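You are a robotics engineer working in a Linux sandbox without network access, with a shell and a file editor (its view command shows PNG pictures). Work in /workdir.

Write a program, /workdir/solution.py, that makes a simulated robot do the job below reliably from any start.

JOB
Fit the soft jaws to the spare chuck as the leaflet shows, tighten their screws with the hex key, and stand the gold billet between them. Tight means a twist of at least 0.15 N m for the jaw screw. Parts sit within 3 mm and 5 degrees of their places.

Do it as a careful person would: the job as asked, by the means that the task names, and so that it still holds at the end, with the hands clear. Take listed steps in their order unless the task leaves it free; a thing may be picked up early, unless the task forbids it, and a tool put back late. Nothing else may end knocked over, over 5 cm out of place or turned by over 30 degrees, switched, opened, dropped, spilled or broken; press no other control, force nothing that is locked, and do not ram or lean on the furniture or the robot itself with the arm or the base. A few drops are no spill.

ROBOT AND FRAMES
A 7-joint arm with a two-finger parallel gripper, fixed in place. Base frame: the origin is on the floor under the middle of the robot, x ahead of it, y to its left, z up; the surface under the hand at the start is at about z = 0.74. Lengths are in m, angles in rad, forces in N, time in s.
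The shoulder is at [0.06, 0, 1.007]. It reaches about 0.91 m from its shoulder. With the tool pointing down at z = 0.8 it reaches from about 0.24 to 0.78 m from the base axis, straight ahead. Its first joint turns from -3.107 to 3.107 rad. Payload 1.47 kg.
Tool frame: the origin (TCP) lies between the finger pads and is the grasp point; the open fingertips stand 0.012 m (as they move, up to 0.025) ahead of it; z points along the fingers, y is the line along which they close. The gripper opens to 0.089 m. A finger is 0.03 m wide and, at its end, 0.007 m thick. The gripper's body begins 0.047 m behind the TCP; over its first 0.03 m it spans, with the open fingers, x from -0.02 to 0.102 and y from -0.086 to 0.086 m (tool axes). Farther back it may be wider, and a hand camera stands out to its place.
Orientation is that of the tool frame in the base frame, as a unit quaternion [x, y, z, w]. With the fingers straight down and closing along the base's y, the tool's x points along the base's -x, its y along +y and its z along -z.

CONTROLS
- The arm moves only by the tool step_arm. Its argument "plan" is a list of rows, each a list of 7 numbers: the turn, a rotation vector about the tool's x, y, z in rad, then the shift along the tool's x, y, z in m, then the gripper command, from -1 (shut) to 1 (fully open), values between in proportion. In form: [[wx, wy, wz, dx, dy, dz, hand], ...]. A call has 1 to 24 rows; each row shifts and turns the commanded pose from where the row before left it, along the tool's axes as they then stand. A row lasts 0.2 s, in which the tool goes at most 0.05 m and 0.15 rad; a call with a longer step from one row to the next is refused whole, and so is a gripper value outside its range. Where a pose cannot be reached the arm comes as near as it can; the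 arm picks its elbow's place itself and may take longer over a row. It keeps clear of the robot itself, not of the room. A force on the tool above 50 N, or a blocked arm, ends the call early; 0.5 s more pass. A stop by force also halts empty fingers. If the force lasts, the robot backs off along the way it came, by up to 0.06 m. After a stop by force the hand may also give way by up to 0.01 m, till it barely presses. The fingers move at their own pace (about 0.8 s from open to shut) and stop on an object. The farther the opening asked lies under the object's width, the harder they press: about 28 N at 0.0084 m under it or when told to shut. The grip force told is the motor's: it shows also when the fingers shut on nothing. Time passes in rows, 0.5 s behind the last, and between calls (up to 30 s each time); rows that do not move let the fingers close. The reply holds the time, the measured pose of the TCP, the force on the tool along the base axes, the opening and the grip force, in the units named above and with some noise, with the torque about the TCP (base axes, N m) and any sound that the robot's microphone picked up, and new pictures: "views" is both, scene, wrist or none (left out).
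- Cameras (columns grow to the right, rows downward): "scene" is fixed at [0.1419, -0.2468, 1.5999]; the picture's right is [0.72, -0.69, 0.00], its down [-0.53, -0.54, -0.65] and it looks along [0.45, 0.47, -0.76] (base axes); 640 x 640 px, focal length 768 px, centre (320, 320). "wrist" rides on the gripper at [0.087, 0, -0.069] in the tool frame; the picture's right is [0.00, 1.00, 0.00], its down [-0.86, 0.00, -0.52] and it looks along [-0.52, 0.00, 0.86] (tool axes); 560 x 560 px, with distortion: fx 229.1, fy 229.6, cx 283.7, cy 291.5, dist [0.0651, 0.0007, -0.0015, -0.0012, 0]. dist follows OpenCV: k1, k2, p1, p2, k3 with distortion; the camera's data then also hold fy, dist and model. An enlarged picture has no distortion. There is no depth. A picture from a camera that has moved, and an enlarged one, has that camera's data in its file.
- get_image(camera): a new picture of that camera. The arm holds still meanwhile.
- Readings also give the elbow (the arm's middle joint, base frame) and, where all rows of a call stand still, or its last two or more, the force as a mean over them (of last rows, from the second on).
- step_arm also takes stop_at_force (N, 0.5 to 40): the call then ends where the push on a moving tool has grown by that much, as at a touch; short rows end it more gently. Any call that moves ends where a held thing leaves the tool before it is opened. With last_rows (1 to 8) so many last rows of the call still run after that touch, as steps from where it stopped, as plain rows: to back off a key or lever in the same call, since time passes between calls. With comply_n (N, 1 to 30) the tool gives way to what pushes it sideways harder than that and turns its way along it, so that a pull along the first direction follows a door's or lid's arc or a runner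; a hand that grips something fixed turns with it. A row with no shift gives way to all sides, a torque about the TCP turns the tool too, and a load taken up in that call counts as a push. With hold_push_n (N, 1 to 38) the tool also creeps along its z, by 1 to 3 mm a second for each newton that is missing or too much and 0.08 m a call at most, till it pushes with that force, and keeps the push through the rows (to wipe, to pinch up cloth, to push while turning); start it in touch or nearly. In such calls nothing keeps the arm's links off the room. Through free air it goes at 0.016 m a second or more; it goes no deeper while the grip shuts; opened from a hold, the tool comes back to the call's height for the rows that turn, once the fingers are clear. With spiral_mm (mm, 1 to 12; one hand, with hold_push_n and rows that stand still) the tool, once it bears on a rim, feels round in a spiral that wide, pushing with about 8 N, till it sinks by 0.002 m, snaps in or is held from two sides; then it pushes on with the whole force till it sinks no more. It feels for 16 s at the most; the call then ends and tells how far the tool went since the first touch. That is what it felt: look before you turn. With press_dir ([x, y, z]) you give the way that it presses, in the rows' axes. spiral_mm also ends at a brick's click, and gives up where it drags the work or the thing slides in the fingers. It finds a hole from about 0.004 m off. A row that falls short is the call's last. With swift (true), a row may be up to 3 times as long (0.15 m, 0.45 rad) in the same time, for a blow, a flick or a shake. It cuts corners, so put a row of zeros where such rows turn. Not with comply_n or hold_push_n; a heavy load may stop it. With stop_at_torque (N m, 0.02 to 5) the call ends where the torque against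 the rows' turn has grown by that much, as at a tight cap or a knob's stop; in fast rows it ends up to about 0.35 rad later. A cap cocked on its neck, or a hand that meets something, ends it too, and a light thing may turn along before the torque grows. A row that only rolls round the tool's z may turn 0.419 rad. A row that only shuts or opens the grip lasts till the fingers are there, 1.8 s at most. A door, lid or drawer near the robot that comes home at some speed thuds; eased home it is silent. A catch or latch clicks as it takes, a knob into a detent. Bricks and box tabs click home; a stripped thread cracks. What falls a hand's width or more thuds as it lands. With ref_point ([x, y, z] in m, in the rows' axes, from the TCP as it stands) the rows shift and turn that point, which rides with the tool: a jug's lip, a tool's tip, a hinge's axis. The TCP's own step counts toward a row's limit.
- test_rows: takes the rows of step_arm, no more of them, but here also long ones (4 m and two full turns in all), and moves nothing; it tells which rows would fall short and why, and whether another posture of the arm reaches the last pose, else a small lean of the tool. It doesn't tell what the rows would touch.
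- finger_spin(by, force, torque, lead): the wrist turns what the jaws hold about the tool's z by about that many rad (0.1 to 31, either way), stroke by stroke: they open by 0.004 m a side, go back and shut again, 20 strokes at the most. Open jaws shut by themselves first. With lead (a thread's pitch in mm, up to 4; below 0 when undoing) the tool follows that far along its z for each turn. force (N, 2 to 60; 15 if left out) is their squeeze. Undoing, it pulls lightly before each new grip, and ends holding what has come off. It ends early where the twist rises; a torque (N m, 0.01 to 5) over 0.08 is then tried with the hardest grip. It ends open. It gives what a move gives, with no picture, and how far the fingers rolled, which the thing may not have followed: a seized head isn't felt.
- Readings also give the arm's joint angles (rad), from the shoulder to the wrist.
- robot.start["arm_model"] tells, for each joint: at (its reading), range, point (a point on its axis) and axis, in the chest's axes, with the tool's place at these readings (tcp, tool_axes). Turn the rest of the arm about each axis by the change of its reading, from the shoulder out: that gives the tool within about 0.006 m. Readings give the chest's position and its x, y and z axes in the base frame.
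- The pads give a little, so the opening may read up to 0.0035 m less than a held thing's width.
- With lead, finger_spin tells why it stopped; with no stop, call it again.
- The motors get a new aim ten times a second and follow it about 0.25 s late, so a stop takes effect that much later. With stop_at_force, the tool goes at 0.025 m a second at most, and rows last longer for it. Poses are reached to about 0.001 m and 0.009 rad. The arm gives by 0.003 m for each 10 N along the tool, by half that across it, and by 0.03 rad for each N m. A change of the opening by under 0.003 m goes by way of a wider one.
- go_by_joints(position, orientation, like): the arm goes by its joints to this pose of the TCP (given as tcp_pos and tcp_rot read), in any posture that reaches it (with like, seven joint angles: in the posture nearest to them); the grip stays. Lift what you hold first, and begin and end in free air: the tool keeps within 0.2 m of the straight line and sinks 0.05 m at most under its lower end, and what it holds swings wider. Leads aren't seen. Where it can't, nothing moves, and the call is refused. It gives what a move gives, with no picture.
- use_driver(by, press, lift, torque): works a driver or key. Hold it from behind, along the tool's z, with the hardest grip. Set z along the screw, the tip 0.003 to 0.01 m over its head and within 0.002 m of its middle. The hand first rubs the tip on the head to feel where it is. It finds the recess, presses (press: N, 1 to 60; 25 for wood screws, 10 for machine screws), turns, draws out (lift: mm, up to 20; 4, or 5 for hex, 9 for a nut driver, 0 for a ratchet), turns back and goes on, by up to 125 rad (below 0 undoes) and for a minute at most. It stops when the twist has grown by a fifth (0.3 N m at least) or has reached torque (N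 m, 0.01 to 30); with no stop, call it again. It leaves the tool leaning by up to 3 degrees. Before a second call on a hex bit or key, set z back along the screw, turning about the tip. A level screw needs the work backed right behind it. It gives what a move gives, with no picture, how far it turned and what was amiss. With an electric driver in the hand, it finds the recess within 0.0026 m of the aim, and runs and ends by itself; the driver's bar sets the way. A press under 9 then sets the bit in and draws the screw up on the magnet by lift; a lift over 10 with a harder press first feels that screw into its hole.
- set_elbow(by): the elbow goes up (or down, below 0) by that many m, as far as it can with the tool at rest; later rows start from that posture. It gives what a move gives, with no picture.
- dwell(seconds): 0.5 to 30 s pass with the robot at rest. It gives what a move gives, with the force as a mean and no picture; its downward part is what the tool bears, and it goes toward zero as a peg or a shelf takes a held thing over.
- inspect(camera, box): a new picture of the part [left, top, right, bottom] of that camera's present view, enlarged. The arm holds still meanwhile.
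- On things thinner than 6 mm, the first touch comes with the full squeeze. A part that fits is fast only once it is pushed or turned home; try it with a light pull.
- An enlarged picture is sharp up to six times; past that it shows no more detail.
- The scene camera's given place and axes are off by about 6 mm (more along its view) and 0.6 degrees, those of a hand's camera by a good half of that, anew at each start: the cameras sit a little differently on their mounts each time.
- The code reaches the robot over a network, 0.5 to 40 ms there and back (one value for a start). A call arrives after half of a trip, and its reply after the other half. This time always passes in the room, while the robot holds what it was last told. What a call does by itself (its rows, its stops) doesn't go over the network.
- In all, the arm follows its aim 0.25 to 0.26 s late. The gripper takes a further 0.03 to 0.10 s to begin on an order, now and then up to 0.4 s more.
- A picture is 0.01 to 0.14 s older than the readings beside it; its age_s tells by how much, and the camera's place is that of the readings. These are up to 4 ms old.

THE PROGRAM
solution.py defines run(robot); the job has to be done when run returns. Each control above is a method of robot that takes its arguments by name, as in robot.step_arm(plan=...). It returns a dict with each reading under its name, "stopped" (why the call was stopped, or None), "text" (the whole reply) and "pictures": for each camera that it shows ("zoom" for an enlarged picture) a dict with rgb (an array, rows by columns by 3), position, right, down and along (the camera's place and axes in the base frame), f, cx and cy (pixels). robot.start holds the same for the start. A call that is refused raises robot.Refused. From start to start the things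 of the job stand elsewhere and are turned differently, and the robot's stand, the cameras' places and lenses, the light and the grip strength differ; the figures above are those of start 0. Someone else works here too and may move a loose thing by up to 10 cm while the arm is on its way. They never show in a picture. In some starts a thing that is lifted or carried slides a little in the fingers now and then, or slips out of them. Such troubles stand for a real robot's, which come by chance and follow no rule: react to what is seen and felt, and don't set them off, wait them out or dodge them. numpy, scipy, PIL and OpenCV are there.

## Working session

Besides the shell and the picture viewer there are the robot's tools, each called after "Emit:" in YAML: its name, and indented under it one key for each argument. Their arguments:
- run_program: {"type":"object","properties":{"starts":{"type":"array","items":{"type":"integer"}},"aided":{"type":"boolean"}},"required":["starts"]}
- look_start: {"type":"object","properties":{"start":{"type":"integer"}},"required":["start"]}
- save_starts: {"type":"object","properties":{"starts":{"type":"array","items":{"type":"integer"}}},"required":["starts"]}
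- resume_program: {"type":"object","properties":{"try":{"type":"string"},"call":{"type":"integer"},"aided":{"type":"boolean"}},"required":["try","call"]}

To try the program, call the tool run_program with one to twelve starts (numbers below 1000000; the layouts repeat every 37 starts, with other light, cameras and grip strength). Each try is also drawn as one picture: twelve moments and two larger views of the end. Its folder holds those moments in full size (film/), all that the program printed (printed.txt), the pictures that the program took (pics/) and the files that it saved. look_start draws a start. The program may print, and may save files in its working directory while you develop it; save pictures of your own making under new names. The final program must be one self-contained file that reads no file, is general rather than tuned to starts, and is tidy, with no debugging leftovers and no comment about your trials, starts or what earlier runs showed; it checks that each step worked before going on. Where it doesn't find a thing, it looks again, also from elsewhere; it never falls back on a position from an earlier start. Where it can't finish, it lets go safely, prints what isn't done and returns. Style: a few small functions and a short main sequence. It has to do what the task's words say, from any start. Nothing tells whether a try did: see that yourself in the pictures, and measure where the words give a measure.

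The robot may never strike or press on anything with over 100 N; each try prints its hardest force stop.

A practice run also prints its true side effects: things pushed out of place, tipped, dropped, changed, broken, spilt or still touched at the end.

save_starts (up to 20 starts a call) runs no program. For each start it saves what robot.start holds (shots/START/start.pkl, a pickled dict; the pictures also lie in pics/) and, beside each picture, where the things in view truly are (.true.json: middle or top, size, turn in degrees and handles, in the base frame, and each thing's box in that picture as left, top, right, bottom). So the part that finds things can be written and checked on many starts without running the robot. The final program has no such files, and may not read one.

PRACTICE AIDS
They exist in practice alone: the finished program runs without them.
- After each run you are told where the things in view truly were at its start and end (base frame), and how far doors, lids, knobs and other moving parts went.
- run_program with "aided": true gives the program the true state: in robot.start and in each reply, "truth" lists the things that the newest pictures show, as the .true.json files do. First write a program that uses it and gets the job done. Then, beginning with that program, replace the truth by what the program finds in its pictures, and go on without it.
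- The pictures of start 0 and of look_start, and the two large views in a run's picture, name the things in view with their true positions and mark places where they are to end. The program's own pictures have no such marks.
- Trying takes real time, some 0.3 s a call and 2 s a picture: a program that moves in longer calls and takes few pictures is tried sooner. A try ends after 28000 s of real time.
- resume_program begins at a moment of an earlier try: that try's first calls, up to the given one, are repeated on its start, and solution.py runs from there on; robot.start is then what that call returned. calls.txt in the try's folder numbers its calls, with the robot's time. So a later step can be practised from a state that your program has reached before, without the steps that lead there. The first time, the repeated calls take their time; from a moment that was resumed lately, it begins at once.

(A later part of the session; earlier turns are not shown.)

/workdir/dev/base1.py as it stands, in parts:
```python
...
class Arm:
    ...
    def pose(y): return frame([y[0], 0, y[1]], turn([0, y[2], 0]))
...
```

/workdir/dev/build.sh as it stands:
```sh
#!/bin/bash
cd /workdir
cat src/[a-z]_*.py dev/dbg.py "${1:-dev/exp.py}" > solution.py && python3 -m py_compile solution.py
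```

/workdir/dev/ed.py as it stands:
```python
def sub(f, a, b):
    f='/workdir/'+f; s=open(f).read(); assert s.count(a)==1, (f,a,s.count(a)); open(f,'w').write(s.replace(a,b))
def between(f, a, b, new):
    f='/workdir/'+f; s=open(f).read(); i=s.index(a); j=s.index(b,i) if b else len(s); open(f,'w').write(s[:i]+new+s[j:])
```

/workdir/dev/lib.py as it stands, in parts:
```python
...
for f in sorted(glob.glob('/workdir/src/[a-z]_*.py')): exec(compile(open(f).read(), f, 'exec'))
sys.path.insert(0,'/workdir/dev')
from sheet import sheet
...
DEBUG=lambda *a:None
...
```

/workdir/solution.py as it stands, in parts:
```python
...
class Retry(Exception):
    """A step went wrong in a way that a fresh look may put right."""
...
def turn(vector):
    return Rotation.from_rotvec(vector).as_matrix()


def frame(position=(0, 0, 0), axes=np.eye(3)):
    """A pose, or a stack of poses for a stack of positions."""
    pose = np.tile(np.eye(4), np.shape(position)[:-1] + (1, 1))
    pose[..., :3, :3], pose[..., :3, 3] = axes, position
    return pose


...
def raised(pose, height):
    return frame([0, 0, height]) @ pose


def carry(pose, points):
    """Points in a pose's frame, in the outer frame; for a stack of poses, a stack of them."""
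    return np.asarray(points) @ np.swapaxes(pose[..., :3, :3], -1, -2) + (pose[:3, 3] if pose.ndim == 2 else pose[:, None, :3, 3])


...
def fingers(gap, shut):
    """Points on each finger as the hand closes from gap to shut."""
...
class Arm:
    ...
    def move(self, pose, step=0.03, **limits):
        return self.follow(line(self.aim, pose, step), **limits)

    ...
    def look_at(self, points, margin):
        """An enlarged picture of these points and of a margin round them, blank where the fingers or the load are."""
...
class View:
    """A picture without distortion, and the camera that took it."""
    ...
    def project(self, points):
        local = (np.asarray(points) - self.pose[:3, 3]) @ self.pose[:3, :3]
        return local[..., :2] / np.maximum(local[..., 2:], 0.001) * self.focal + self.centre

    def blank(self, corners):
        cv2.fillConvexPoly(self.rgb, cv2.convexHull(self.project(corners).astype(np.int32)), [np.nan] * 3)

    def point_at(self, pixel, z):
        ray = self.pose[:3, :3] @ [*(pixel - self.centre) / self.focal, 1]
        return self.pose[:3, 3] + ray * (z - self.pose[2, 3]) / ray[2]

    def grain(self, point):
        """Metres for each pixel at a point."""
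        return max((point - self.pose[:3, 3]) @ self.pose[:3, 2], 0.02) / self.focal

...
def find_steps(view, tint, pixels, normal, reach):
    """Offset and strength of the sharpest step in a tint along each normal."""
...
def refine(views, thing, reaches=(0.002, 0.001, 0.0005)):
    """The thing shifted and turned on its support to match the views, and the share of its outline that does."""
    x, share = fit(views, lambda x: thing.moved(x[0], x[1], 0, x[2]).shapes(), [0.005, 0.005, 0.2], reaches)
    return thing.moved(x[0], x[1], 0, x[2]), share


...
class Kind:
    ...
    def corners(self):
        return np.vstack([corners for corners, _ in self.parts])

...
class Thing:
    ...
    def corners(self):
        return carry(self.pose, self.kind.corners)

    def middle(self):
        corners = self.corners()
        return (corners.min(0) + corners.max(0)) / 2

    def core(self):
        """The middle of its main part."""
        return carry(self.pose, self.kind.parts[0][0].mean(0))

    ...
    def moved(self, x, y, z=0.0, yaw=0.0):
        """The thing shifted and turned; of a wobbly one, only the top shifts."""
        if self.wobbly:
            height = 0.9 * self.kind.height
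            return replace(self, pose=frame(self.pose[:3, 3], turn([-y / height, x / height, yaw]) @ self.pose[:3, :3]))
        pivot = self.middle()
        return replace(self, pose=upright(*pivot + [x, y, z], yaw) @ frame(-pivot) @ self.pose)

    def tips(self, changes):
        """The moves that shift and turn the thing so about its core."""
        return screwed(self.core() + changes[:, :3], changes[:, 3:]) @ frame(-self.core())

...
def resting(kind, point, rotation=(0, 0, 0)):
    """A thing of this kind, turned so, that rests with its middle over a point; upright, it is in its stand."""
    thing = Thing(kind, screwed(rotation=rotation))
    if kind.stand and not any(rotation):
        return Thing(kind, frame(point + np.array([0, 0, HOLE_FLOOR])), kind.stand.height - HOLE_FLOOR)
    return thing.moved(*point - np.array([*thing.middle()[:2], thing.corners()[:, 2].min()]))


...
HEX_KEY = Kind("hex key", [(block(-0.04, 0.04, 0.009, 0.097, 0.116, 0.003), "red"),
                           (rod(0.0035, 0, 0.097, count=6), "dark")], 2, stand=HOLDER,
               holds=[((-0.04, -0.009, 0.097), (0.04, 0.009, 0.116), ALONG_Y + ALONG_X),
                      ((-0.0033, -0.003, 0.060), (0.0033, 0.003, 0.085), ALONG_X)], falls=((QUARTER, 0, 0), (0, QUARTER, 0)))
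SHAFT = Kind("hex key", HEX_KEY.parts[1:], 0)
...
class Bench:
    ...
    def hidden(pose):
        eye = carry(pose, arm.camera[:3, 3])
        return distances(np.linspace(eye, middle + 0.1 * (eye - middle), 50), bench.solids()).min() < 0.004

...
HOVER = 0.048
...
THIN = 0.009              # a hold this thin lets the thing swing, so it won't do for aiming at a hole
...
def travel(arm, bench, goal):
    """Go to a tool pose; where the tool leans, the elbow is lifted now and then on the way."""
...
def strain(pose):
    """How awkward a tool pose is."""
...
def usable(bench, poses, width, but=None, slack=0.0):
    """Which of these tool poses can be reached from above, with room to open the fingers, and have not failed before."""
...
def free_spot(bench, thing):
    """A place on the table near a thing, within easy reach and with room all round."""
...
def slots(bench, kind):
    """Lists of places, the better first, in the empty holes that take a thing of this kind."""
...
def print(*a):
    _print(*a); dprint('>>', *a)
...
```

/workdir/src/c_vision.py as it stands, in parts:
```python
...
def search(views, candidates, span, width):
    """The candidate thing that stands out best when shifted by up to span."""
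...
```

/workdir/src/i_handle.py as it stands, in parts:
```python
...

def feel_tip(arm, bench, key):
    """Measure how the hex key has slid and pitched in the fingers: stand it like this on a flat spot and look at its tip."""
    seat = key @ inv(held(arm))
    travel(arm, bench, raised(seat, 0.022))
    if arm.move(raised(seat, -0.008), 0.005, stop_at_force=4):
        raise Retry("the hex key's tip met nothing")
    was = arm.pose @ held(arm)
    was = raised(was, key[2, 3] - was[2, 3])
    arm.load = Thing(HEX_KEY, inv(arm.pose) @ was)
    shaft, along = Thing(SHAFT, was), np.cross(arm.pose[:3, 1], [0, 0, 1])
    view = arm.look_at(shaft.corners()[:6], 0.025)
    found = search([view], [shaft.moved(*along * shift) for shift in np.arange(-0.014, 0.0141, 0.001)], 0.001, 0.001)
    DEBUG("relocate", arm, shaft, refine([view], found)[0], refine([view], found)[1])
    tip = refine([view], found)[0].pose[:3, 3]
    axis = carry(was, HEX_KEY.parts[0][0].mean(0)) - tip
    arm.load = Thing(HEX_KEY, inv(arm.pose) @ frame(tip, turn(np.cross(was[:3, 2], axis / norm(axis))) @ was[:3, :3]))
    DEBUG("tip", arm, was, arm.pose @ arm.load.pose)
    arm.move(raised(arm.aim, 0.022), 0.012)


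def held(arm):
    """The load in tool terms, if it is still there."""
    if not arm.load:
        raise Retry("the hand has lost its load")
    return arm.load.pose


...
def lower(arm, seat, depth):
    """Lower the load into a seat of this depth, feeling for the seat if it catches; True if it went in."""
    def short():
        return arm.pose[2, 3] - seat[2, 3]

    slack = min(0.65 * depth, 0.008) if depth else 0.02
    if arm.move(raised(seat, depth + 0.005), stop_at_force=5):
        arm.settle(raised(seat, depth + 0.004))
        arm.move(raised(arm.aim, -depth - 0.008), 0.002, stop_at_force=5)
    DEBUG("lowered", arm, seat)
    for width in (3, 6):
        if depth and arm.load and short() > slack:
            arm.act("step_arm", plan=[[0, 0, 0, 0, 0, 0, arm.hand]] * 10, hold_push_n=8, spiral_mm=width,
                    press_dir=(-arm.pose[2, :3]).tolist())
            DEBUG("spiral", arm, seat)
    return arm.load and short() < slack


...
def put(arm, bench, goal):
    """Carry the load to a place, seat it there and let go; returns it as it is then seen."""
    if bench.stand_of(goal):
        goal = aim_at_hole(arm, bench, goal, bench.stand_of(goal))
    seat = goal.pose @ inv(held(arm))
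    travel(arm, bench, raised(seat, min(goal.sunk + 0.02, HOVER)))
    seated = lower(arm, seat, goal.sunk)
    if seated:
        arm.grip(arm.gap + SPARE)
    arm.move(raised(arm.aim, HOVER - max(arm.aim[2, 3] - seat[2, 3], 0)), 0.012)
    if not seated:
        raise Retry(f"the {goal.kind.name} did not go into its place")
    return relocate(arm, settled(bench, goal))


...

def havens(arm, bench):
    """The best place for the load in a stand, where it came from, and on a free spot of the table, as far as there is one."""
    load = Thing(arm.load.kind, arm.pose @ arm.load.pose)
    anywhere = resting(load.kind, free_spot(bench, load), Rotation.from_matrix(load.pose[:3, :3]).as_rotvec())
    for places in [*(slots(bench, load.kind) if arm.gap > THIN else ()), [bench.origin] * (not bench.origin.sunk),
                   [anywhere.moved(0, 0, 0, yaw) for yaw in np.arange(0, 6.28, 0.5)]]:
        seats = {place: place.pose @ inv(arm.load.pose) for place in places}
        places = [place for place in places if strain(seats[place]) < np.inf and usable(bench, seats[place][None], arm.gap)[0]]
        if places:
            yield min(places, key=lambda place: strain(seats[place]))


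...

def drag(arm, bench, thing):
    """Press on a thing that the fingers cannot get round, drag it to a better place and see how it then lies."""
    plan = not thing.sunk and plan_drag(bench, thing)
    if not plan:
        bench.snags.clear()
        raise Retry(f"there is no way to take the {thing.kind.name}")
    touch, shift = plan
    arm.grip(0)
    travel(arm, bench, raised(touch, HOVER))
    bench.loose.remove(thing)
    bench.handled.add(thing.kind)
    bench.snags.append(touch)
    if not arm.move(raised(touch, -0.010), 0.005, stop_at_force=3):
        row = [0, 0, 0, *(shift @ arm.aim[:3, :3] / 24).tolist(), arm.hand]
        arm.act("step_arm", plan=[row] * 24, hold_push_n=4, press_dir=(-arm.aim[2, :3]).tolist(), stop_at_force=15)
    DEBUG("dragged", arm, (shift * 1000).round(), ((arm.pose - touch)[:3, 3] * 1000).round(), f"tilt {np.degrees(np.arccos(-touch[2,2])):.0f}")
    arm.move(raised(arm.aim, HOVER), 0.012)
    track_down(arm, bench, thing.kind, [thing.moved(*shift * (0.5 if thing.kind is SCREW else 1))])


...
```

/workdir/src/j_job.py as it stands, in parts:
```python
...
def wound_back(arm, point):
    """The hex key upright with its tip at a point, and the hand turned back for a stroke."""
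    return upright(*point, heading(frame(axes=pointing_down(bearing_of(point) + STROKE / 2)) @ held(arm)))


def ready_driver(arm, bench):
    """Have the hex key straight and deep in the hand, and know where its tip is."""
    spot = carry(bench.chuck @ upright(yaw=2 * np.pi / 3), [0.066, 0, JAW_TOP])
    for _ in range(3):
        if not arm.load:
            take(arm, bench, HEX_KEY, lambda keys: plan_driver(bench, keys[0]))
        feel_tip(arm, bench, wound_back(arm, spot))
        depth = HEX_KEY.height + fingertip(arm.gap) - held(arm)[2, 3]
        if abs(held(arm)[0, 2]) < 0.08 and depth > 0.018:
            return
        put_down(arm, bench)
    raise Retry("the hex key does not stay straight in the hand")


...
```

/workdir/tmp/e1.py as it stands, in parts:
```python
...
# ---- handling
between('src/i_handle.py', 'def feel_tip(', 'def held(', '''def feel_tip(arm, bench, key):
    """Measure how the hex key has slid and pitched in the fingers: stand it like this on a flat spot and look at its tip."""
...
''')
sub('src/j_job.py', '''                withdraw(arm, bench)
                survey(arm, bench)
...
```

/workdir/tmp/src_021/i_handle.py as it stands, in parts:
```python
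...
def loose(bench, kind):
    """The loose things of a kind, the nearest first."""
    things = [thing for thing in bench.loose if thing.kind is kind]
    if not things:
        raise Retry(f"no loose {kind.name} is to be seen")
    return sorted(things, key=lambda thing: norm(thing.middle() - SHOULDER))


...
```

View /workdir/tmp/a.png

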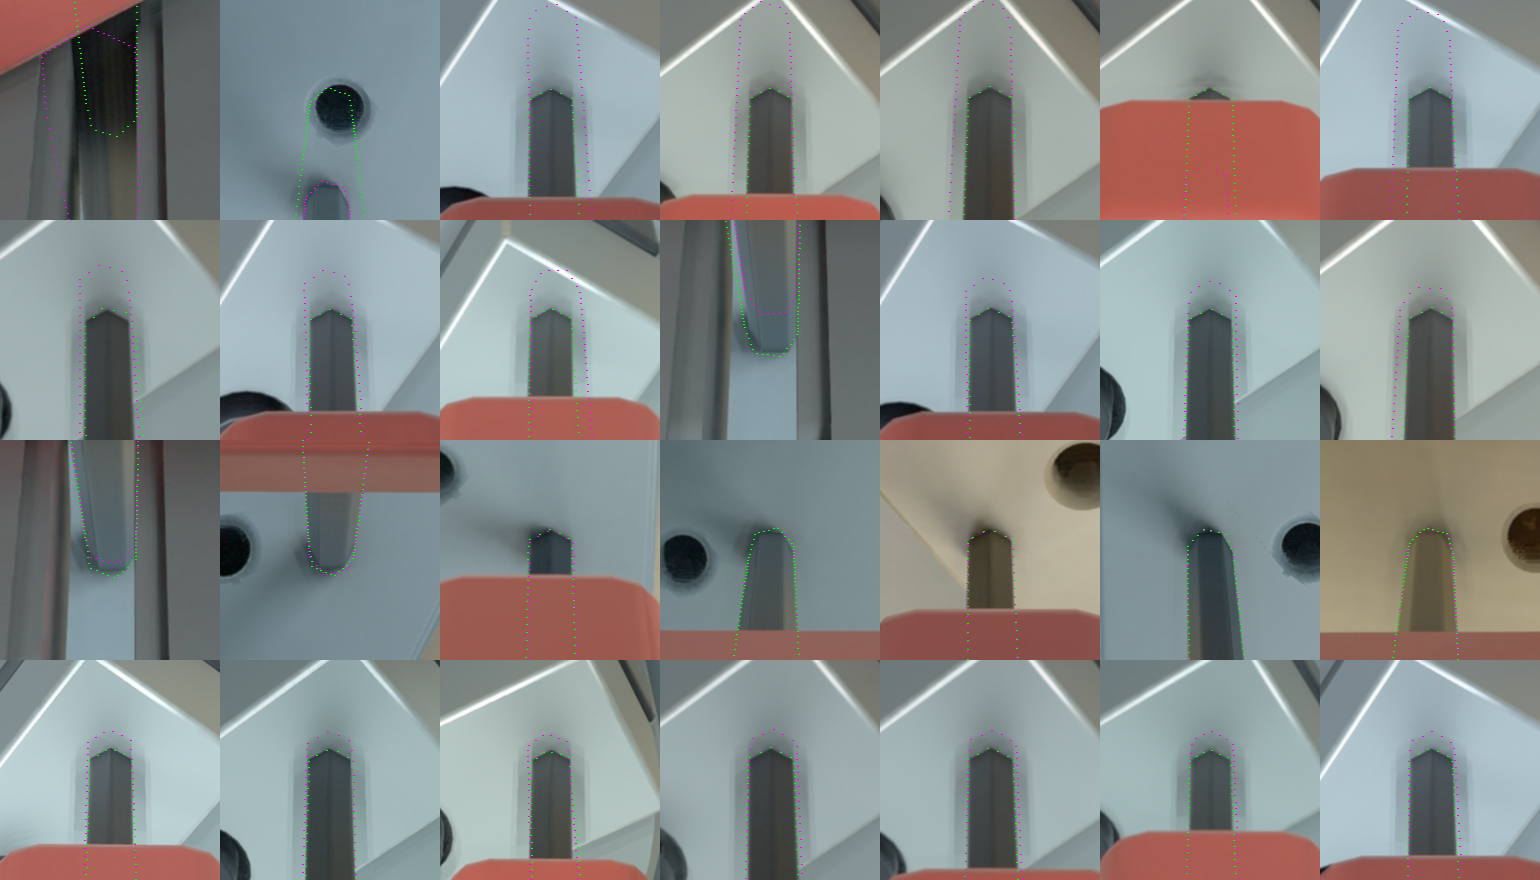

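```bash
cd /workdir; rm -rf tmp/src_036; cp -r src tmp/src_036; cd dev; cat > /tmp/e.py <<'EOF'
import sys; sys.path.insert(0,'/workdir/dev')
from ed import *
f='src/i_handle.py'
between(f,'def feel_tip(','def held(','''def see_tip(arm, shaft):
    """Where the end of the hex key's shaft shows on its support, and whether it shows clearly."""
    view, foot = arm.look_at(shaft.corners()[:6], 0.025), shaft.pose[:3, 3]
    ahead = view.project(foot) - view.project(shaft.middle())
    ahead /= norm(ahead)
    end = view.project(foot) + ahead * 0.003 / view.grain(foot)
    (offset,), (strength,) = find_steps(view, "dark", end[None], ahead[None], 0.014 / view.grain(foot))
    if strength < 0.06:
        return foot, False
    shift = view.point_at(end + offset * ahead, foot[2]) - view.point_at(end, foot[2])
    found, share = refine([view], shaft.moved(*shift), (0.0012, 0.0005))
    DEBUG("relocate", arm, shaft, found, share)
    return found.pose[:3, 3], share > 0.15


def feel_tip(arm, bench, key):
    """Stand the hex key like this on a flat spot and measure how it has slid and pitched; False if its tip is hidden."""
    seat = key @ inv(held(arm))
    travel(arm, bench, raised(seat, 0.022))
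    if arm.move(raised(seat, -0.008), 0.005, stop_at_force=4):
        raise Retry("the hex key's tip met nothing")
    was = arm.pose @ held(arm)
    was = raised(was, key[2, 3] - was[2, 3])
    arm.load = Thing(HEX_KEY, inv(arm.pose) @ was)
    tip, seen = see_tip(arm, Thing(SHAFT, was))
    axis = Thing(HEX_KEY, was).core() - tip
    arm.load = Thing(HEX_KEY, inv(arm.pose) @ frame(tip, turn(np.cross(was[:3, 2], axis / norm(axis))) @ was[:3, :3]))
    DEBUG("tip", arm, was, arm.pose @ arm.load.pose)
    arm.move(raised(arm.aim, 0.022), 0.012)
    return seen


''')
between(f,'def havens(','def drag(','''def haven(arm, bench, rank):
    """A place for the load: for the first three ranks in a stand or where it came from, else on a free spot of the table."""
    def easiest(places):
        seats = {place: place.pose @ inv(arm.load.pose) for place in places}
        places = [place for place in places if strain(seats[place]) < np.inf and usable(bench, seats[place][None], arm.gap)[0]]
        return sorted(places, key=lambda place: strain(seats[place]))[:1]

    load = Thing(arm.load.kind, arm.pose @ arm.load.pose)
    homes = [*(slots(bench, load.kind) if arm.gap > THIN else ()), [] if bench.origin.sunk else [bench.origin]]
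    options = [place for places in homes if rank < 3 for place in easiest(places)]
    if not options:
        anywhere = resting(load.kind, free_spot(bench, load), Rotation.from_matrix(load.pose[:3, :3]).as_rotvec())
        options = easiest([anywhere.moved(0, 0, 0, yaw) for yaw in np.arange(0, 6.28, 0.5)])
    if not options:
        raise Retry(f"there is no place to put the {load.kind.name} down")
    return options[rank % len(options)]


def put_down(arm, bench):
    """Free the hand, with two tries at each place."""
    for attempt in range(8):
        try:
            bench.loose.append(put(arm, bench, haven(arm, bench, attempt // 2)))
            return
        except Retry:
            if not arm.load or attempt == 7:
                raise


''')
sub(f,'if depth else 0.02','if depth else 0.03')
sub(f,'raised(seat, min(goal.sunk + 0.02, HOVER)))','raised(seat, min(goal.sunk + 0.02, HOVER) if goal.sunk else HOVER))')
sub('src/j_job.py','''        feel_tip(arm, bench, wound_back(arm, spot))''','''        seen = feel_tip(arm, bench, wound_back(arm, spot))''')
sub('src/j_job.py','''        if abs(held(arm)[0, 2]) < 0.08''','''        if seen and abs(held(arm)[0, 2]) < 0.08''')
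EOF
python3 /tmp/e.py; cat > /tmp/t5.py <<'EOF'
import sys; sys.path.insert(0,'/workdir/dev')
from lib import *
import lib
D=pickle.load(open('/tmp/tips.pkl','rb')); S=[]
class A: pass
for r,n,pic,M,P,g,p0,p1,tr in D:
    pic=dict(pic); pic['rgb']=cv2.imdecode(pic['png'],1); view=View(pic,M)
    for c in fingers(g,g): view.blank(carry(P,c))
    view.blank(carry(p0,HEX_KEY.parts[0][0])); a=A(); a.look_at=lambda *x:view
    lib.DEBUG=lambda *x:S.append(x[-1])
    tip,seen=see_tip(a,Thing(SHAFT,p0))
    if not seen: print(r,n,S[-1])
print(np.percentile(S,[0,1,5,50]))
EOF
python3 /tmp/t5.py
cat > final.sh <<'EOF'
#!/bin/bash
cd /workdir
cat src/[a-z]_*.py | grep -v 'DEBUG(' > solution.py && python3 -m py_compile solution.py && wc solution.py
EOF
chmod +x final.sh; ./final.sh; python3 -m pyflakes ../solution.py 2>&1 | head; awk 'length>130' ../solution.py | wc -l; grep -n '#' ../solution.py | grep -v -- '-----' | cut -c1-150
```

```text
030_start5 283 0.8150292997774871
036_start67 825 0.10064138
[0.1  0.22 0.38 0.64]
 1586  9920 78869 solution.py
python3.13: No module named pyflakes
5
453:# Heights over the chuck's face and distances from its middle.
465:    turns: int = 1            # how many turns about z look alike; 0 if it is round
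466:    holds: tuple = ()         # the boxes that the pads can take it by: two corners, and the turns of the closing line
467:    flips: bool = False       # whether its two ends look alike
468:    falls: tuple = ()         # turns that lay it on its other sides
469:    stand: object = None      # the kind of stand in whose hole it is kept
470:    holes: tuple = ()         # if it is such a stand, where along x its holes are
493:    sunk: float = 0.0         # how deep its foot is in a hole
494:    wobbly: bool = False      # whether that hole lets it lean
607:# Distance from the chuck's middle, height of the foot, and how deep the thing engages there.
1012:THIN = 0.009              # a hold this thin lets the thing swing, so it won't do for aiming at a hole
1019:    grasp: np.ndarray         # the tool in the thing's frame
```

```bash
cd /workdir; dev/build.sh; cat dev/exp.py | wc -l
```

```text
0
```

Emit:
run_program:
  starts: [68,75,76,77,79,80,81,82,84,86]
  aided: true

```text
start 68: the program ran to its end; ended at 2181 s after 1454 calls; force stops 0; side effects: none; picture: runs/038_start68/film.png
truly, at the start (base frame, m): brass drive key middle [0.463, 0.319, 0.749], turned -143.0 degrees; soft jaw middle [0.745, 0.425, 0.755], turned 6.0 degrees; brass drive key middle [0.541, 0.467, 0.749], turned -28.0 degrees; soft jaw middle [0.653, 0.415, 0.755], turned 5.0 degrees; brass drive key middle [0.527, 0.407, 0.749], turned 18.0 degrees; soft jaw middle [0.672, 0.48, 0.755], turned 6.0 degrees; anodized setting billet middle [0.707, 0.031, 0.77], turned -45.0 degrees; jaw screw middle [0.502, 0.081, 0.767], turned -113.0 degrees; jaw screw middle [0.484, 0.039, 0.767], turned -113.0 degrees; jaw screw middle [0.465, -0.004, 0.767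], turned -113.0 degrees; screw rack middle [0.484, 0.039, 0.754], turned -113.0 degrees; red-handled hex key middle [0.765, -0.167, 0.804], turned -91.0 degrees; key holder middle [0.765, -0.167, 0.76], turned -91.0 degrees
truly, at the end (base frame, m): soft jaw middle [0.617, 0.26, 0.835], turned 120.0 degrees; soft jaw middle [0.617, 0.18, 0.835], turned -120.0 degrees; soft jaw middle [0.686, 0.22, 0.835], turned 0.0 degrees; anodized setting billet middle [0.639, 0.22, 0.864], turned -5.0 degrees; jaw screw middle [0.62, 0.186, 0.832], turned -123.0 degrees; jaw screw middle [0.62, 0.255, 0.832], turned -106.0 degrees; jaw screw middle [0.68, 0.22, 0.832], turned -103.0 degrees; screw rack middle [0.482, 0.039, 0.754], turned -114.0 degrees; red-handled hex key middle [0.765, -0.167, 0.804], turned -91.0 degrees
the key is not where it should be; looking again
the key did not go into its place; looking again
stopped in row 4: the held thing left the tool; the commanded pose is now the measured one; looking again
the key did not come up; looking again
stopped in row 7: the held thing left the tool; the commanded pose is now the measured one; looking again
stopped in row 8: the held thing left the tool; the commanded pose is now the measured one; looking again
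the soft jaw did not come up; looking again
Done.

start 75: the program ran to its end; ended at 1229 s after 765 calls; force stops 0; side effects: none; picture: runs/038_start75/film.png
truly, at the start (base frame, m): brass drive key middle [0.42, 0.369, 0.749], turned 61.0 degrees; soft jaw middle [0.702, 0.386, 0.755], turned 17.0 degrees; brass drive key middle [0.533, 0.423, 0.749], turned -13.0 degrees; soft jaw middle [0.611, 0.442, 0.755], turned -34.0 degrees; brass drive key middle [0.516, 0.459, 0.749], turned -8.0 degrees; soft jaw middle [0.547, 0.572, 0.755], turned 2.0 degrees; anodized setting billet middle [0.705, 0.04, 0.77], turned 9.0 degrees; jaw screw middle [0.562, 0.052, 0.767], turned -57.0 degrees; jaw screw middle [0.587, 0.014, 0.767], turned -57.0 degrees; jaw screw middle [0.612, -0.025, 0.767], turned -57.0 degrees
truly, at the end (base frame, m): soft jaw middle [0.567, 0.261, 0.835], turned 120.0 degrees; soft jaw middle [0.637, 0.22, 0.835], turned 0.0 degrees; soft jaw middle [0.566, 0.179, 0.835], turned -120.0 degrees; anodized setting billet middle [0.59, 0.22, 0.864], turned -43.0 degrees; jaw screw middle [0.57, 0.255, 0.832], turned -39.0 degrees; jaw screw middle [0.63, 0.22, 0.832], turned -38.0 degrees; jaw screw middle [0.57, 0.186, 0.832], turned -88.0 degrees; red-handled hex key middle [0.717, -0.043, 0.804], turned -109.0 degrees; screw rack middle [0.587, 0.014, 0.754], turned -57.0 degrees; key holder middle [0.717, -0.041, 0.76], turned -109.0 degrees
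Done.

start 76: the program ran to its end; ended at 1618 s after 1062 calls; force stops 0; side effects: none; picture: runs/038_start76/film.png
truly, at the start (base frame, m): brass drive key middle [0.627, 0.328, 0.749], turned 61.0 degrees; soft jaw middle [0.708, 0.368, 0.755], turned 19.0 degrees; brass drive key middle [0.535, 0.322, 0.749], turned 0.0 degrees; soft jaw middle [0.682, 0.425, 0.755], turned 0.0 degrees; brass drive key middle [0.523, 0.408, 0.749], turned 116.0 degrees; soft jaw middle [0.74, 0.508, 0.755], turned 127.0 degrees; anodized setting billet middle [0.697, -0.05, 0.77], turned -150.0 degrees; jaw screw middle [0.548, -0.001, 0.767], turned -90.0 degrees; jaw screw middle [0.548, -0.047, 0.767], turned -90.0 degrees; jaw screw middle [0.548, -0.093, 0.767], turned -90.0 degrees; red-handled hex key middle [0.578, -0.231, 0.804], turned -79.0 degrees; key holder middle [0.578, -0.231, 0.76], turned -79.0 degrees; screw rack middle [0.548, -0.047, 0.754], turned -90.0 degrees
truly, at the end (base frame, m): soft jaw middle [0.687, 0.17, 0.835], turned 0.0 degrees; soft jaw middle [0.617, 0.211, 0.835], turned 120.0 degrees; soft jaw middle [0.617, 0.13, 0.835], turned -120.0 degrees; anodized setting billet middle [0.64, 0.17, 0.864], turned -117.0 degrees; jaw screw middle [0.62, 0.135, 0.832], turned -103.0 degrees; jaw screw middle [0.62, 0.205, 0.832], turned -67.0 degrees; jaw screw middle [0.68, 0.17, 0.832], turned -66.0 degrees; screw rack middle [0.548, -0.047, 0.754], turned -90.0 degrees; red-handled hex key middle [0.578, -0.232, 0.804], turned -79.0 degrees; key holder middle [0.579, -0.232, 0.76], turned -79.0 degrees
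the key is not where it should be; looking again
stopped in row 8: the held thing left the tool; the commanded pose is now the measured one; looking again
the key did not go into its place; looking again
stopped in row 11: the held thing left the tool; the commanded pose is now the measured one; looking again
Done.

start 77: the program ran to its end; ended at 1516 s after 1038 calls; force stops 0; side effects: none; picture: runs/038_start77/film.png
truly, at the start (base frame, m): brass drive key middle [0.505, 0.185, 0.749], turned -40.0 degrees; soft jaw middle [0.735, 0.214, 0.755], turned 10.0 degrees; brass drive key middle [0.466, 0.228, 0.749], turned -1.0 degrees; soft jaw middle [0.718, 0.323, 0.755], turned 11.0 degrees; brass drive key middle [0.652, 0.284, 0.749], turned 29.0 degrees; soft jaw middle [0.641, 0.405, 0.755], turned -179.0 degrees; anodized setting billet middle [0.726, -0.112, 0.77], turned 40.0 degrees; jaw screw middle [0.494, -0.105, 0.767], turned -62.0 degrees; jaw screw middle [0.515, -0.146, 0.767], turned -62.0 degrees; jaw screw middle [0.537, -0.186, 0.767], turned -62.0 degrees
truly, at the end (base frame, m): soft jaw middle [0.687, 0.069, 0.835], turned 0.0 degrees; soft jaw middle [0.617, 0.11, 0.835], turned 120.0 degrees; soft jaw middle [0.617, 0.03, 0.835], turned -121.0 degrees; anodized setting billet middle [0.64, 0.07, 0.864], turned 1.0 degrees; jaw screw middle [0.62, 0.035, 0.832], turned -54.0 degrees; jaw screw middle [0.68, 0.07, 0.832], turned -53.0 degrees; jaw screw middle [0.62, 0.105, 0.832], turned -38.0 degrees; screw rack middle [0.515, -0.146, 0.754], turned -62.0 degrees; red-handled hex key middle [0.72, -0.207, 0.804], turned -114.0 degrees
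the soft jaw did not come up; looking again
Done.

start 79: the program ran to its end; ended at 1371 s after 922 calls; force stops 0; side effects: none; picture: runs/038_start79/film.png
truly, at the start (base frame, m): brass drive key middle [0.362, -0.387, 0.749], turned 25.0 degrees; soft jaw middle [0.375, -0.644, 0.755], turned -121.0 degrees; brass drive key middle [0.496, -0.546, 0.749], turned -101.0 degrees; soft jaw middle [0.462, -0.628, 0.755], turned 95.0 degrees; brass drive key middle [0.438, -0.432, 0.749], turned -49.0 degrees; soft jaw middle [0.516, -0.638, 0.755], turned -95.0 degrees; anodized setting billet middle [0.037, -0.642, 0.77], turned 140.0 degrees; jaw screw middle [0.121, -0.384, 0.767], turned 171.0 degrees; jaw screw middle [0.076, -0.377, 0.767], turned 171.0 degrees; jaw screw middle [0.031, -0.37, 0.767], turned 171.0 degrees; screw rack middle [0.076, -0.377, 0.754], turned 171.0 degrees
truly, at the end (base frame, m): soft jaw middle [0.22, -0.586, 0.835], turned -90.0 degrees; soft jaw middle [0.18, -0.516, 0.835], turned 150.0 degrees; soft jaw middle [0.26, -0.516, 0.835], turned 30.0 degrees; anodized setting billet middle [0.22, -0.54, 0.864], turned 172.0 degrees; jaw screw middle [0.22, -0.58, 0.832], turned -146.0 degrees; jaw screw middle [0.255, -0.52, 0.832], turned -176.0 degrees; jaw screw middle [0.185, -0.52, 0.832], turned 156.0 degrees; screw rack middle [0.077, -0.376, 0.754], turned 171.0 degrees; red-handled hex key middle [-0.092, -0.661, 0.804], turned -172.0 degrees; key holder middle [-0.092, -0.661, 0.76], turned -172.0 degrees
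Done.

start 80: the program ran to its end; ended at 1290 s after 796 calls; force stops 0; side effects: none; picture: runs/038_start80/film.png
truly, at the start (base frame, m): brass drive key middle [0.442, 0.21, 0.749], turned -114.0 degrees; soft jaw middle [0.579, 0.197, 0.755], turned -89.0 degrees; brass drive key middle [0.574, 0.292, 0.749], turned 28.0 degrees; soft jaw middle [0.668, 0.172, 0.755], turned 21.0 degrees; brass drive key middle [0.532, 0.24, 0.749], turned 24.0 degrees; soft jaw middle [0.596, 0.35, 0.755], turned -179.0 degrees; anodized setting billet middle [0.649, -0.216, 0.77], turned -46.0 degrees; jaw screw middle [0.569, -0.155, 0.767], turned -93.0 degrees; jaw screw middle [0.567, -0.201, 0.767], turned -93.0 degrees; jaw screw middle [0.565, -0.247, 0.767], turned -93.0 degrees
truly, at the end (base frame, m): soft jaw middle [0.567, 0.061, 0.835], turned 120.0 degrees; soft jaw middle [0.636, 0.02, 0.835], turned 0.0 degrees; soft jaw middle [0.567, -0.02, 0.835], turned -120.0 degrees; anodized setting billet middle [0.59, 0.021, 0.864], turned -45.0 degrees; jaw screw middle [0.57, 0.055, 0.832], turned -86.0 degrees; jaw screw middle [0.63, 0.02, 0.832], turned -71.0 degrees; jaw screw middle [0.57, -0.014, 0.832], turned -75.0 degrees; screw rack middle [0.567, -0.201, 0.754], turned -93.0 degrees; leaflet middle [0.833, 0.007, 0.873], turned -88.0 degrees
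the soft jaw is not where it should be; looking again
Done.

start 81: the program ran to its end; ended at 1766 s after 1213 calls; force stops 0; side effects: none; picture: runs/038_start81/film.png
truly, at the start (base frame, m): brass drive key middle [0.403, -0.364, 0.749], turned -112.0 degrees; soft jaw middle [0.443, -0.581, 0.755], turned -67.0 degrees; brass drive key middle [0.518, -0.516, 0.749], turned -93.0 degrees; soft jaw middle [0.484, -0.703, 0.755], turned -105.0 degrees; brass drive key middle [0.502, -0.572, 0.749], turned 41.0 degrees; soft jaw middle [0.597, -0.492, 0.755], turned -108.0 degrees; anodized setting billet middle [0.042, -0.573, 0.77], turned 157.0 degrees; jaw screw middle [0.097, -0.372, 0.767], turned -152.0 degrees; jaw screw middle [0.056, -0.394, 0.767], turned -152.0 degrees; jaw screw middle [0.016, -0.416, 0.767], turned -152.0 degrees; screw rack middle [0.056, -0.394, 0.754], turned -152.0 degrees
truly, at the end (base frame, m): soft jaw middle [0.271, -0.587, 0.835], turned -91.0 degrees; soft jaw middle [0.31, -0.516, 0.835], turned 30.0 degrees; soft jaw middle [0.23, -0.517, 0.835], turned 150.0 degrees; anodized setting billet middle [0.27, -0.54, 0.864], turned -174.0 degrees; jaw screw middle [0.27, -0.58, 0.832], turned -144.0 degrees; jaw screw middle [0.305, -0.52, 0.832], turned -137.0 degrees; jaw screw middle [0.235, -0.52, 0.832], turned -115.0 degrees; screw rack middle [0.056, -0.395, 0.754], turned -152.0 degrees; red-handled hex key middle [-0.084, -0.678, 0.804], turned 158.0 degrees; key holder middle [-0.084, -0.678, 0.76], turned 158.0 degrees
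the key did not come up; looking again
stopped in row 8: the held thing left the tool; the commanded pose is now the measured one; looking again
stopped in row 9: the held thing left the tool; the commanded pose is now the measured one; looking again
Done.

start 82: the program ran to its end; ended at 1571 s after 1026 calls; force stops 0; side effects: none; picture: runs/038_start82/film.png
truly, at the start (base frame, m): brass drive key middle [0.469, -0.5, 0.749], turned -109.0 degrees; soft jaw middle [0.443, -0.555, 0.755], turned -171.0 degrees; brass drive key middle [0.461, -0.451, 0.749], turned -60.0 degrees; soft jaw middle [0.519, -0.591, 0.755], turned -82.0 degrees; brass drive key middle [0.464, -0.392, 0.749], turned -120.0 degrees; soft jaw middle [0.607, -0.629, 0.755], turned -65.0 degrees; anodized setting billet middle [0.089, -0.571, 0.77], turned 58.0 degrees; jaw screw middle [0.162, -0.394, 0.767], turned -151.0 degrees; jaw screw middle [0.122, -0.416, 0.767], turned -151.0 degrees; jaw screw middle [0.082, -0.438, 0.767], turned -151.0 degrees; screw rack middle [0.122, -0.416, 0.754], turned -151.0 degrees; red-handled hex key middle [-0.103, -0.558, 0.804], turned 171.0 degrees; key holder middle [-0.103, -0.558, 0.76], turned 171.0 degrees; leaflet middle [0.284, -0.754, 0.873], turned -177.0 degrees
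truly, at the end (base frame, m): soft jaw middle [0.23, -0.517, 0.835], turned 150.0 degrees; soft jaw middle [0.27, -0.587, 0.835], turned -91.0 degrees; soft jaw middle [0.311, -0.517, 0.835], turned 30.0 degrees; anodized setting billet middle [0.27, -0.541, 0.864], turned 90.0 degrees; jaw screw middle [0.235, -0.52, 0.832], turned -137.0 degrees; jaw screw middle [0.305, -0.52, 0.832], turned -133.0 degrees; jaw screw middle [0.27, -0.58, 0.832], turned -130.0 degrees; red-handled hex key middle [-0.103, -0.554, 0.804], turned 171.0 degrees; screw rack middle [0.122, -0.416, 0.754], turned -151.0 degrees; key holder middle [-0.103, -0.555, 0.76], turned 171.0 degrees
the key did not come up; looking again
the soft jaw did not come up; looking again
Done.

start 84: the program ran to its end; ended at 1380 s after 918 calls; force stops 0; side effects: none; picture: runs/038_start84/film.png
truly, at the start (base frame, m): brass drive key middle [0.52, 0.324, 0.749], turned 15.0 degrees; soft jaw middle [0.599, 0.337, 0.755], turned -91.0 degrees; brass drive key middle [0.532, 0.407, 0.749], turned 56.0 degrees; soft jaw middle [0.616, 0.412, 0.755], turned 2.0 degrees; brass drive key middle [0.435, 0.476, 0.749], turned 26.0 degrees; soft jaw middle [0.702, 0.408, 0.755], turned -122.0 degrees; anodized setting billet middle [0.632, -0.046, 0.77], turned -98.0 degrees; jaw screw middle [0.441, 0.099, 0.767], turned -102.0 degrees; jaw screw middle [0.431, 0.054, 0.767], turned -102.0 degrees; jaw screw middle [0.421, 0.009, 0.767], turned -102.0 degrees; red-handled hex key middle [0.548, -0.214, 0.804], turned -56.0 degrees; key holder middle [0.548, -0.214, 0.76], turned -56.0 degrees; screw rack middle [0.431, 0.054, 0.754], turned -102.0 degrees
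truly, at the end (base frame, m): soft jaw middle [0.567, 0.13, 0.835], turned -120.0 degrees; soft jaw middle [0.636, 0.17, 0.835], turned 0.0 degrees; soft jaw middle [0.567, 0.21, 0.835], turned 120.0 degrees; anodized setting billet middle [0.59, 0.171, 0.864], turned -53.0 degrees; jaw screw middle [0.57, 0.136, 0.832], turned -88.0 degrees; jaw screw middle [0.63, 0.17, 0.832], turned -85.0 degrees; jaw screw middle [0.57, 0.205, 0.832], turned -87.0 degrees; red-handled hex key middle [0.548, -0.214, 0.804], turned -56.0 degrees; screw rack middle [0.43, 0.054, 0.754], turned -103.0 degrees; key holder middle [0.547, -0.215, 0.76], turned -56.0 degrees
the key is not where it should be; looking again
Done.

start 86: the program ran to its end; ended at 1520 s after 964 calls; force stops 0; side effects: none; picture: runs/038_start86/film.png
truly, at the start (base frame, m): brass drive key middle [0.506, 0.426, 0.749], turned -36.0 degrees; soft jaw middle [0.635, 0.38, 0.755], turned 26.0 degrees; brass drive key middle [0.494, 0.465, 0.749], turned -123.0 degrees; soft jaw middle [0.628, 0.465, 0.755], turned -11.0 degrees; brass drive key middle [0.458, 0.513, 0.749], turned 38.0 degrees; soft jaw middle [0.651, 0.576, 0.755], turned 23.0 degrees; anodized setting billet middle [0.722, -0.002, 0.77], turned 87.0 degrees; jaw screw middle [0.461, 0.037, 0.767], turned -108.0 degrees; jaw screw middle [0.447, -0.007, 0.767], turned -108.0 degrees; jaw screw middle [0.433, -0.05, 0.767], turned -108.0 degrees
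truly, at the end (base frame, m): soft jaw middle [0.637, 0.22, 0.835], turned 0.0 degrees; soft jaw middle [0.567, 0.26, 0.835], turned 120.0 degrees; soft jaw middle [0.567, 0.179, 0.835], turned -120.0 degrees; anodized setting billet middle [0.59, 0.219, 0.864], turned 27.0 degrees; jaw screw middle [0.57, 0.255, 0.832], turned -94.0 degrees; jaw screw middle [0.57, 0.186, 0.832], turned -74.0 degrees; jaw screw middle [0.63, 0.22, 0.832], turned -89.0 degrees; red-handled hex key middle [0.686, -0.113, 0.804], turned -117.0 degrees; screw rack middle [0.447, -0.006, 0.754], turned -108.0 degrees; key holder middle [0.686, -0.113, 0.76], turned -115.0 degrees
the key did not come up; looking again
Done.
```

```bash
cd /workdir; cat > dev/stats.py <<'EOF'
import glob,re,sys,numpy as np
for f in sorted(glob.glob(f'/workdir/runs/{sys.argv[1]}*/dbg.txt')):
    L=open(f).read().split('\n'); T=open(f).read()
    E=[np.linalg.norm(np.array(m.split(),float)[:3]) for m in re.findall(r'  tip .*? err \[(.*?)\]',T)] or [0]
    F=[np.linalg.norm(eval(m)) for m in re.findall(r' F (\[.*?\])',T)]
    tq=[re.search(r'twist \[(.*?)\]',L[i+1]).group(1).split()[-1] for i,l in enumerate(L) if 'torque grew' in l]
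    print(f.split('/')[3],'strokes',T.count('   head'),'tip err med/max %.1f %.1f'%(np.median(E),max(E)),'hex grips',len(re.findall(r'grip gap \S+/(18|80|7) ',T)),'spirals',T.count('  spiral'),'maxF %.0f'%max(F),'torque stops at',tq,'heard',set(re.findall(r"'heard': '(.*?)'",T)))
EOF
python3 dev/stats.py 038; for s in 68 76; do echo == $s; grep -v set_elbow runs/038_start$s/dbg.txt | head -34 | cut -c1-170; done
```

```text
038_start68 strokes 25 tip err med/max 1.0 2.4 hex grips 3 spirals 2 maxF 7 torque stops at ['-12.3', '-12.3', '-12.2'] heard set()
038_start75 strokes 25 tip err med/max 0.8 1.4 hex grips 1 spirals 3 maxF 7 torque stops at ['-11.9', '-12.1', '-12.3'] heard set()
038_start76 strokes 24 tip err med/max 1.0 1.8 hex grips 1 spirals 1 maxF 7 torque stops at ['-12.', '-12.1', '-12.2'] heard {'thud'}
038_start77 strokes 25 tip err med/max 0.9 2.4 hex grips 4 spirals 1 maxF 7 torque stops at ['-12.3', '-12.2', '-11.8'] heard set()
038_start79 strokes 25 tip err med/max 1.0 1.6 hex grips 2 spirals 2 maxF 8 torque stops at ['-12.', '-12.1', '-12.2'] heard set()
038_start80 strokes 24 tip err med/max 0.7 1.4 hex grips 1 spirals 1 maxF 8 torque stops at ['-12.', '-12.1', '-12.2'] heard set()
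038_start81 strokes 25 tip err med/max 0.7 1.5 hex grips 3 spirals 3 maxF 8 torque stops at ['-12.1', '-12.3', '-12.'] heard {'thud'}
038_start82 strokes 26 tip err med/max 0.9 2.2 hex grips 2 spirals 2 maxF 8 torque stops at ['-12.2', '-12.', '-11.7'] heard set()
038_start84 strokes 24 tip err med/max 1.0 2.3 hex grips 2 spirals 2 maxF 8 torque stops at ['-12.2', '-12.4', '-12.'] heard set()
038_start86 strokes 26 tip err med/max 0.7 2.6 hex grips 3 spirals 4 maxF 10 torque stops at ['-12.', '-12.1', '-12.1'] heard set()
== 68
46 t74 see key moved [-0.2 -0.1] 3.1 share 0.68 err [0.  0.1 0.2 0.3]
61 t88   grip gap 12.0/12 tilt 0 bend 0.6 J [ 0.4  0.4  0.2  2.1 -0.2  0.6  0.1]
68 t98   lowered [-0.   0.1  6.2] F [0.6, -0.3, -1.4]
   [69 t=105.2 step_arm] stopped in row 10: it sank and bears again, or is held from two sides; the commanded pose is now the measured one {'the tool went since the first
69 t105   spiral [-1.4 -0.7 -0.3] F [0.7, 0.3, 0.6]
73 t109 see key moved [0.3 0.1] 0.0 share 0.74 err [0.4 0.3 0.2 0.1]
77 t114 see key moved [-0.4  0.4] 4.5 share 0.87 err [ 0.3 -0.4  0.2  1.8]
87 t123   grip gap 12.1/12 tilt 0 bend 0.9 J [ 0.6  0.7  0.2  1.6 -0.2  0.9  0.5]
92 t133   lowered [-0.   0.5 -0. ] F [-0.3, 0.3, 0.1]
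96 t137 see key moved [-0.4  0.4] 0.0 share 0.86 err [-0.6 -0.3  0.2  0.1]
100 t145 see key moved [ 6.3 -3.5] 9.5 share 0.00 err [-69.5 -64.2   0.2   0.8]
>> the key is not where it should be; looking again
129 t187 examine key [-32. -53.  33.] up [0. 0. 1.] -> [-1.  0.  0.] [0.41 0.56] err [-1.3  1.7 10.2  0.1]
142 t208 examine key [56. -0. 35.] up [-1.  0.  0.] -> [0. 1. 0.] [0.38 0.52] err [ -1.5  -0.3  15.2 -85.2]
155 t228 examine key [-22. 309. -57.] up [0. 0. 1.] -> [0. 0. 1.] [0.97 0.94] err [ 0.3 -0.3  0.2 -0.3]
160 t235 see key moved [-0.6  0.2] 0.0 share 0.93 err [-0.3 -0.1  0.2 -0.3]
165 t240   grip gap 22.0/22 tilt 15 bend 0.9 J [ 0.6  1.2  0.3  0.8 -0.2  0.9 -0.4]
   [168 t=244.1 step_arm] stopped in row 1: the held thing left the tool; the commanded pose is now the measured one  p [0.5007, 0.4628, 0.8184] gap 0.0 J [ 0.4  0.7  0.5
168 t244   lowered [ 1.2  0.3 47.6] F [0.7, 0.2, -0.1]
>> the key did not go into its place; looking again
196 t287 examine key [-154.  202.  -60.] up [0. 1. 0.] -> [0. 1. 0.] [0.99 1.  ] err [ 0.2 -0.5  0.2  0.2]
203 t300 see key moved [-0.3 -0.2] 0.0 share 0.79 err [-0.1 -0.7  0.2  0.2]
208 t306   grip gap 21.9/22 tilt 5 bend 0.7 J [ 0.5  0.7  0.4  1.7 -0.5  0.8 -1.7]
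   [212 t=312.9 step_arm] stopped in row 4: the held thing left the tool; the commanded pose is now the measured one  p [0.4679, 0.427, 0.8176] gap 0.0 J [ 1.2  0.6 -0.2 
>> stopped in row 4: the held thing left the tool; the commanded pose is now the measured one; looking again
242 t358 examine key [-73. 195. -60.] up [0. 1. 0.] -> [0. 1. 0.] [0.99 1.  ] err [ 0.   0.2  0.2 -0.1]
248 t368 see key moved [-0.  -0.2] 0.2 share 1.00 err [-0.  -0.   0.2  0.1]
261 t380   grip gap 22.1/22 tilt 0 bend 0.9 J [ 0.6  0.9  0.1  1.4 -0.1  0.9 -0.1]
278 t399   lowered [1.  0.2 0.3] F [-0.6, -0.6, 0.9]
282 t402 see key moved [1.3 0.1] 0.2 share 0.93 err [-0.  -0.2  0.2  0. ]
287 t411 see key moved [ 0. -0.] 0.2 share 0.78 err [-0.  -0.3  0.2  0.2]
303 t426   grip gap 22.3/22 tilt 5 bend 0.7 J [ 0.4  0.8  0.4  1.6 -0.5  0.8 -1.9]
>> the key did not come up; looking again
   [305 t=427.6 step_arm] stopped in row 1: the held thing left the tool; the commanded pose is now the measured one  p [0.5085, 0.4206, 0.8156] gap 0.0 J [ 0.4  0.7  0.5
== 76
46 t72 see key moved [5.5 1.1] 15.9 share 0.01 err [ 30.8 -74.5  -0.1 -25.7]
>> the key is not where it should be; looking again
74 t113 examine key [-40. 233. -57.] up [0. 0. 1.] -> [0. 0. 1.] [0.98 0.97] err [ 0.2 -0.2 -0.1 -0.2]
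80 t122 see key moved [ 0.  -0.2] 0.2 share 0.68 err [ 0.2 -0.4 -0.1  0.1]
86 t128   grip gap 12.0/12 tilt 0 bend 1.0 J [ 0.6  0.9  0.1  1.2 -0.1  1.  -0.5]
91 t137   lowered [-0.4  0.2  2.1] F [0.4, -0.4, 0.7]
95 t140 see key moved [-0.8 -0.1] 0.3 share 0.72 err [-0.7 -0.  -0.1  0.3]
99 t145 see key moved [ 0.8 -0.2] 0.4 share 0.69 err [ 0.5  0.  -0.1  0.3]
104 t151   grip gap 12.0/12 tilt 0 bend 0.7 J [ 0.6  0.6 -0.   1.8  0.   0.8  0.6]
111 t162   lowered [ 0.1 -0.5 -0.1] F [-0.2, 0.6, -0.2]
115 t165 see key moved [-0.3 -0.5] 0.2 share 0.73 err [-0.6  0.  -0.1  0.2]
119 t170 see key moved [ 0.6 -0.4] 0.5 share 0.67 err [ 0.3  0.3 -0.1  0.3]
127 t178   grip gap 11.9/12 tilt 0 bend 0.8 J [ 0.5  0.7  0.3  1.6 -0.3  0.8 -1.1]
   [129 t=181.4 step_arm] stopped in row 8: the held thing left the tool; the commanded pose is now the measured one  p [0.5422, 0.3791, 0.8754] gap 0.0 J [ 0.5  0.6  0.2
>> stopped in row 8: the held thing left the tool; the commanded pose is now the measured one; looking again
158 t222 examine key [-46. 131. -60.] up [0. 1. 0.] -> [0. 1. 0.] [1.   0.97] err [-0.4  0.  -0.1 -0.2]
165 t234 see key moved [ 0.4 -0.3] 0.2 share 0.83 err [ 0.  -0.2 -0.1 -0.1]
170 t240   grip gap 22.0/22 tilt 0 bend 0.8 J [ 0.2  0.8  0.4  1.6 -0.4  0.9 -1. ]
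   [173 t=246.3 step_arm] stopped in row 1: the held thing left the tool; the commanded pose is now the measured one  p [0.5187, 0.3687, 0.81] gap 0.0 J [ 0.6  0.6  0.1  
173 t246   lowered [-0.3 -1.7 43.4] F [0.2, 0.3, -0.2]
>> the key did not go into its place; looking again
202 t289 examine key [-117.  196.  -60.] up [0. 1. 0.] -> [0. 1. 0.] [0.97 0.96] err [ 0.  -0.3 -0.1  0.3]
210 t303 see key moved [0.4 0.1] 0.3 share 0.78 err [ 0.5 -0.2 -0.1  0.6]
215 t309   grip gap 22.0/22 tilt 5 bend 0.7 J [ 0.5  0.6  0.3  1.8 -0.3  0.7 -2. ]
236 t333   lowered [-0.8  0.2  0.1] F [0.2, -0.5, -0.2]
240 t337 see key moved [-1.   0.9] 0.1 share 0.85 err [ 0.2  0.3 -0.1 -0.3]
245 t344 see key moved [ 0.2 -0.2] 0.4 share 0.66 err [ 0.3  0.1 -0.1 -0.6]
251 t350   grip gap 12.1/12 tilt 0 bend 0.8 J [ 0.4  0.7  0.3  1.7 -0.3  0.8 -0.1]
257 t360   lowered [0.9 0.  7.5] F [-0.3, -1.0, 1.4]
   [258 t=362.8 step_arm] stopped in row 10: it sank and bears again, or is held from two sides; the commanded pose is now the measured one {'the tool went since the firs
258 t363   spiral [-0.1 -0.8 -0.1] F [-0.2, -0.1, 1.0]
262 t366 see key moved [-0.4 -0.1] 0.3 share 0.74 err [-0.7  0.5 -0.1  0.2]
266 t371 see soft jaw moved [0.5 0.1] 0.1 share 0.81 err [-0.7 -0.6 -0.1 -0.4]
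279 t383   grip gap 30.1/30 tilt 10 bend 0.9 J [ 0.4  1.1  0.2  1.  -0.2  0.9  0.3]
```

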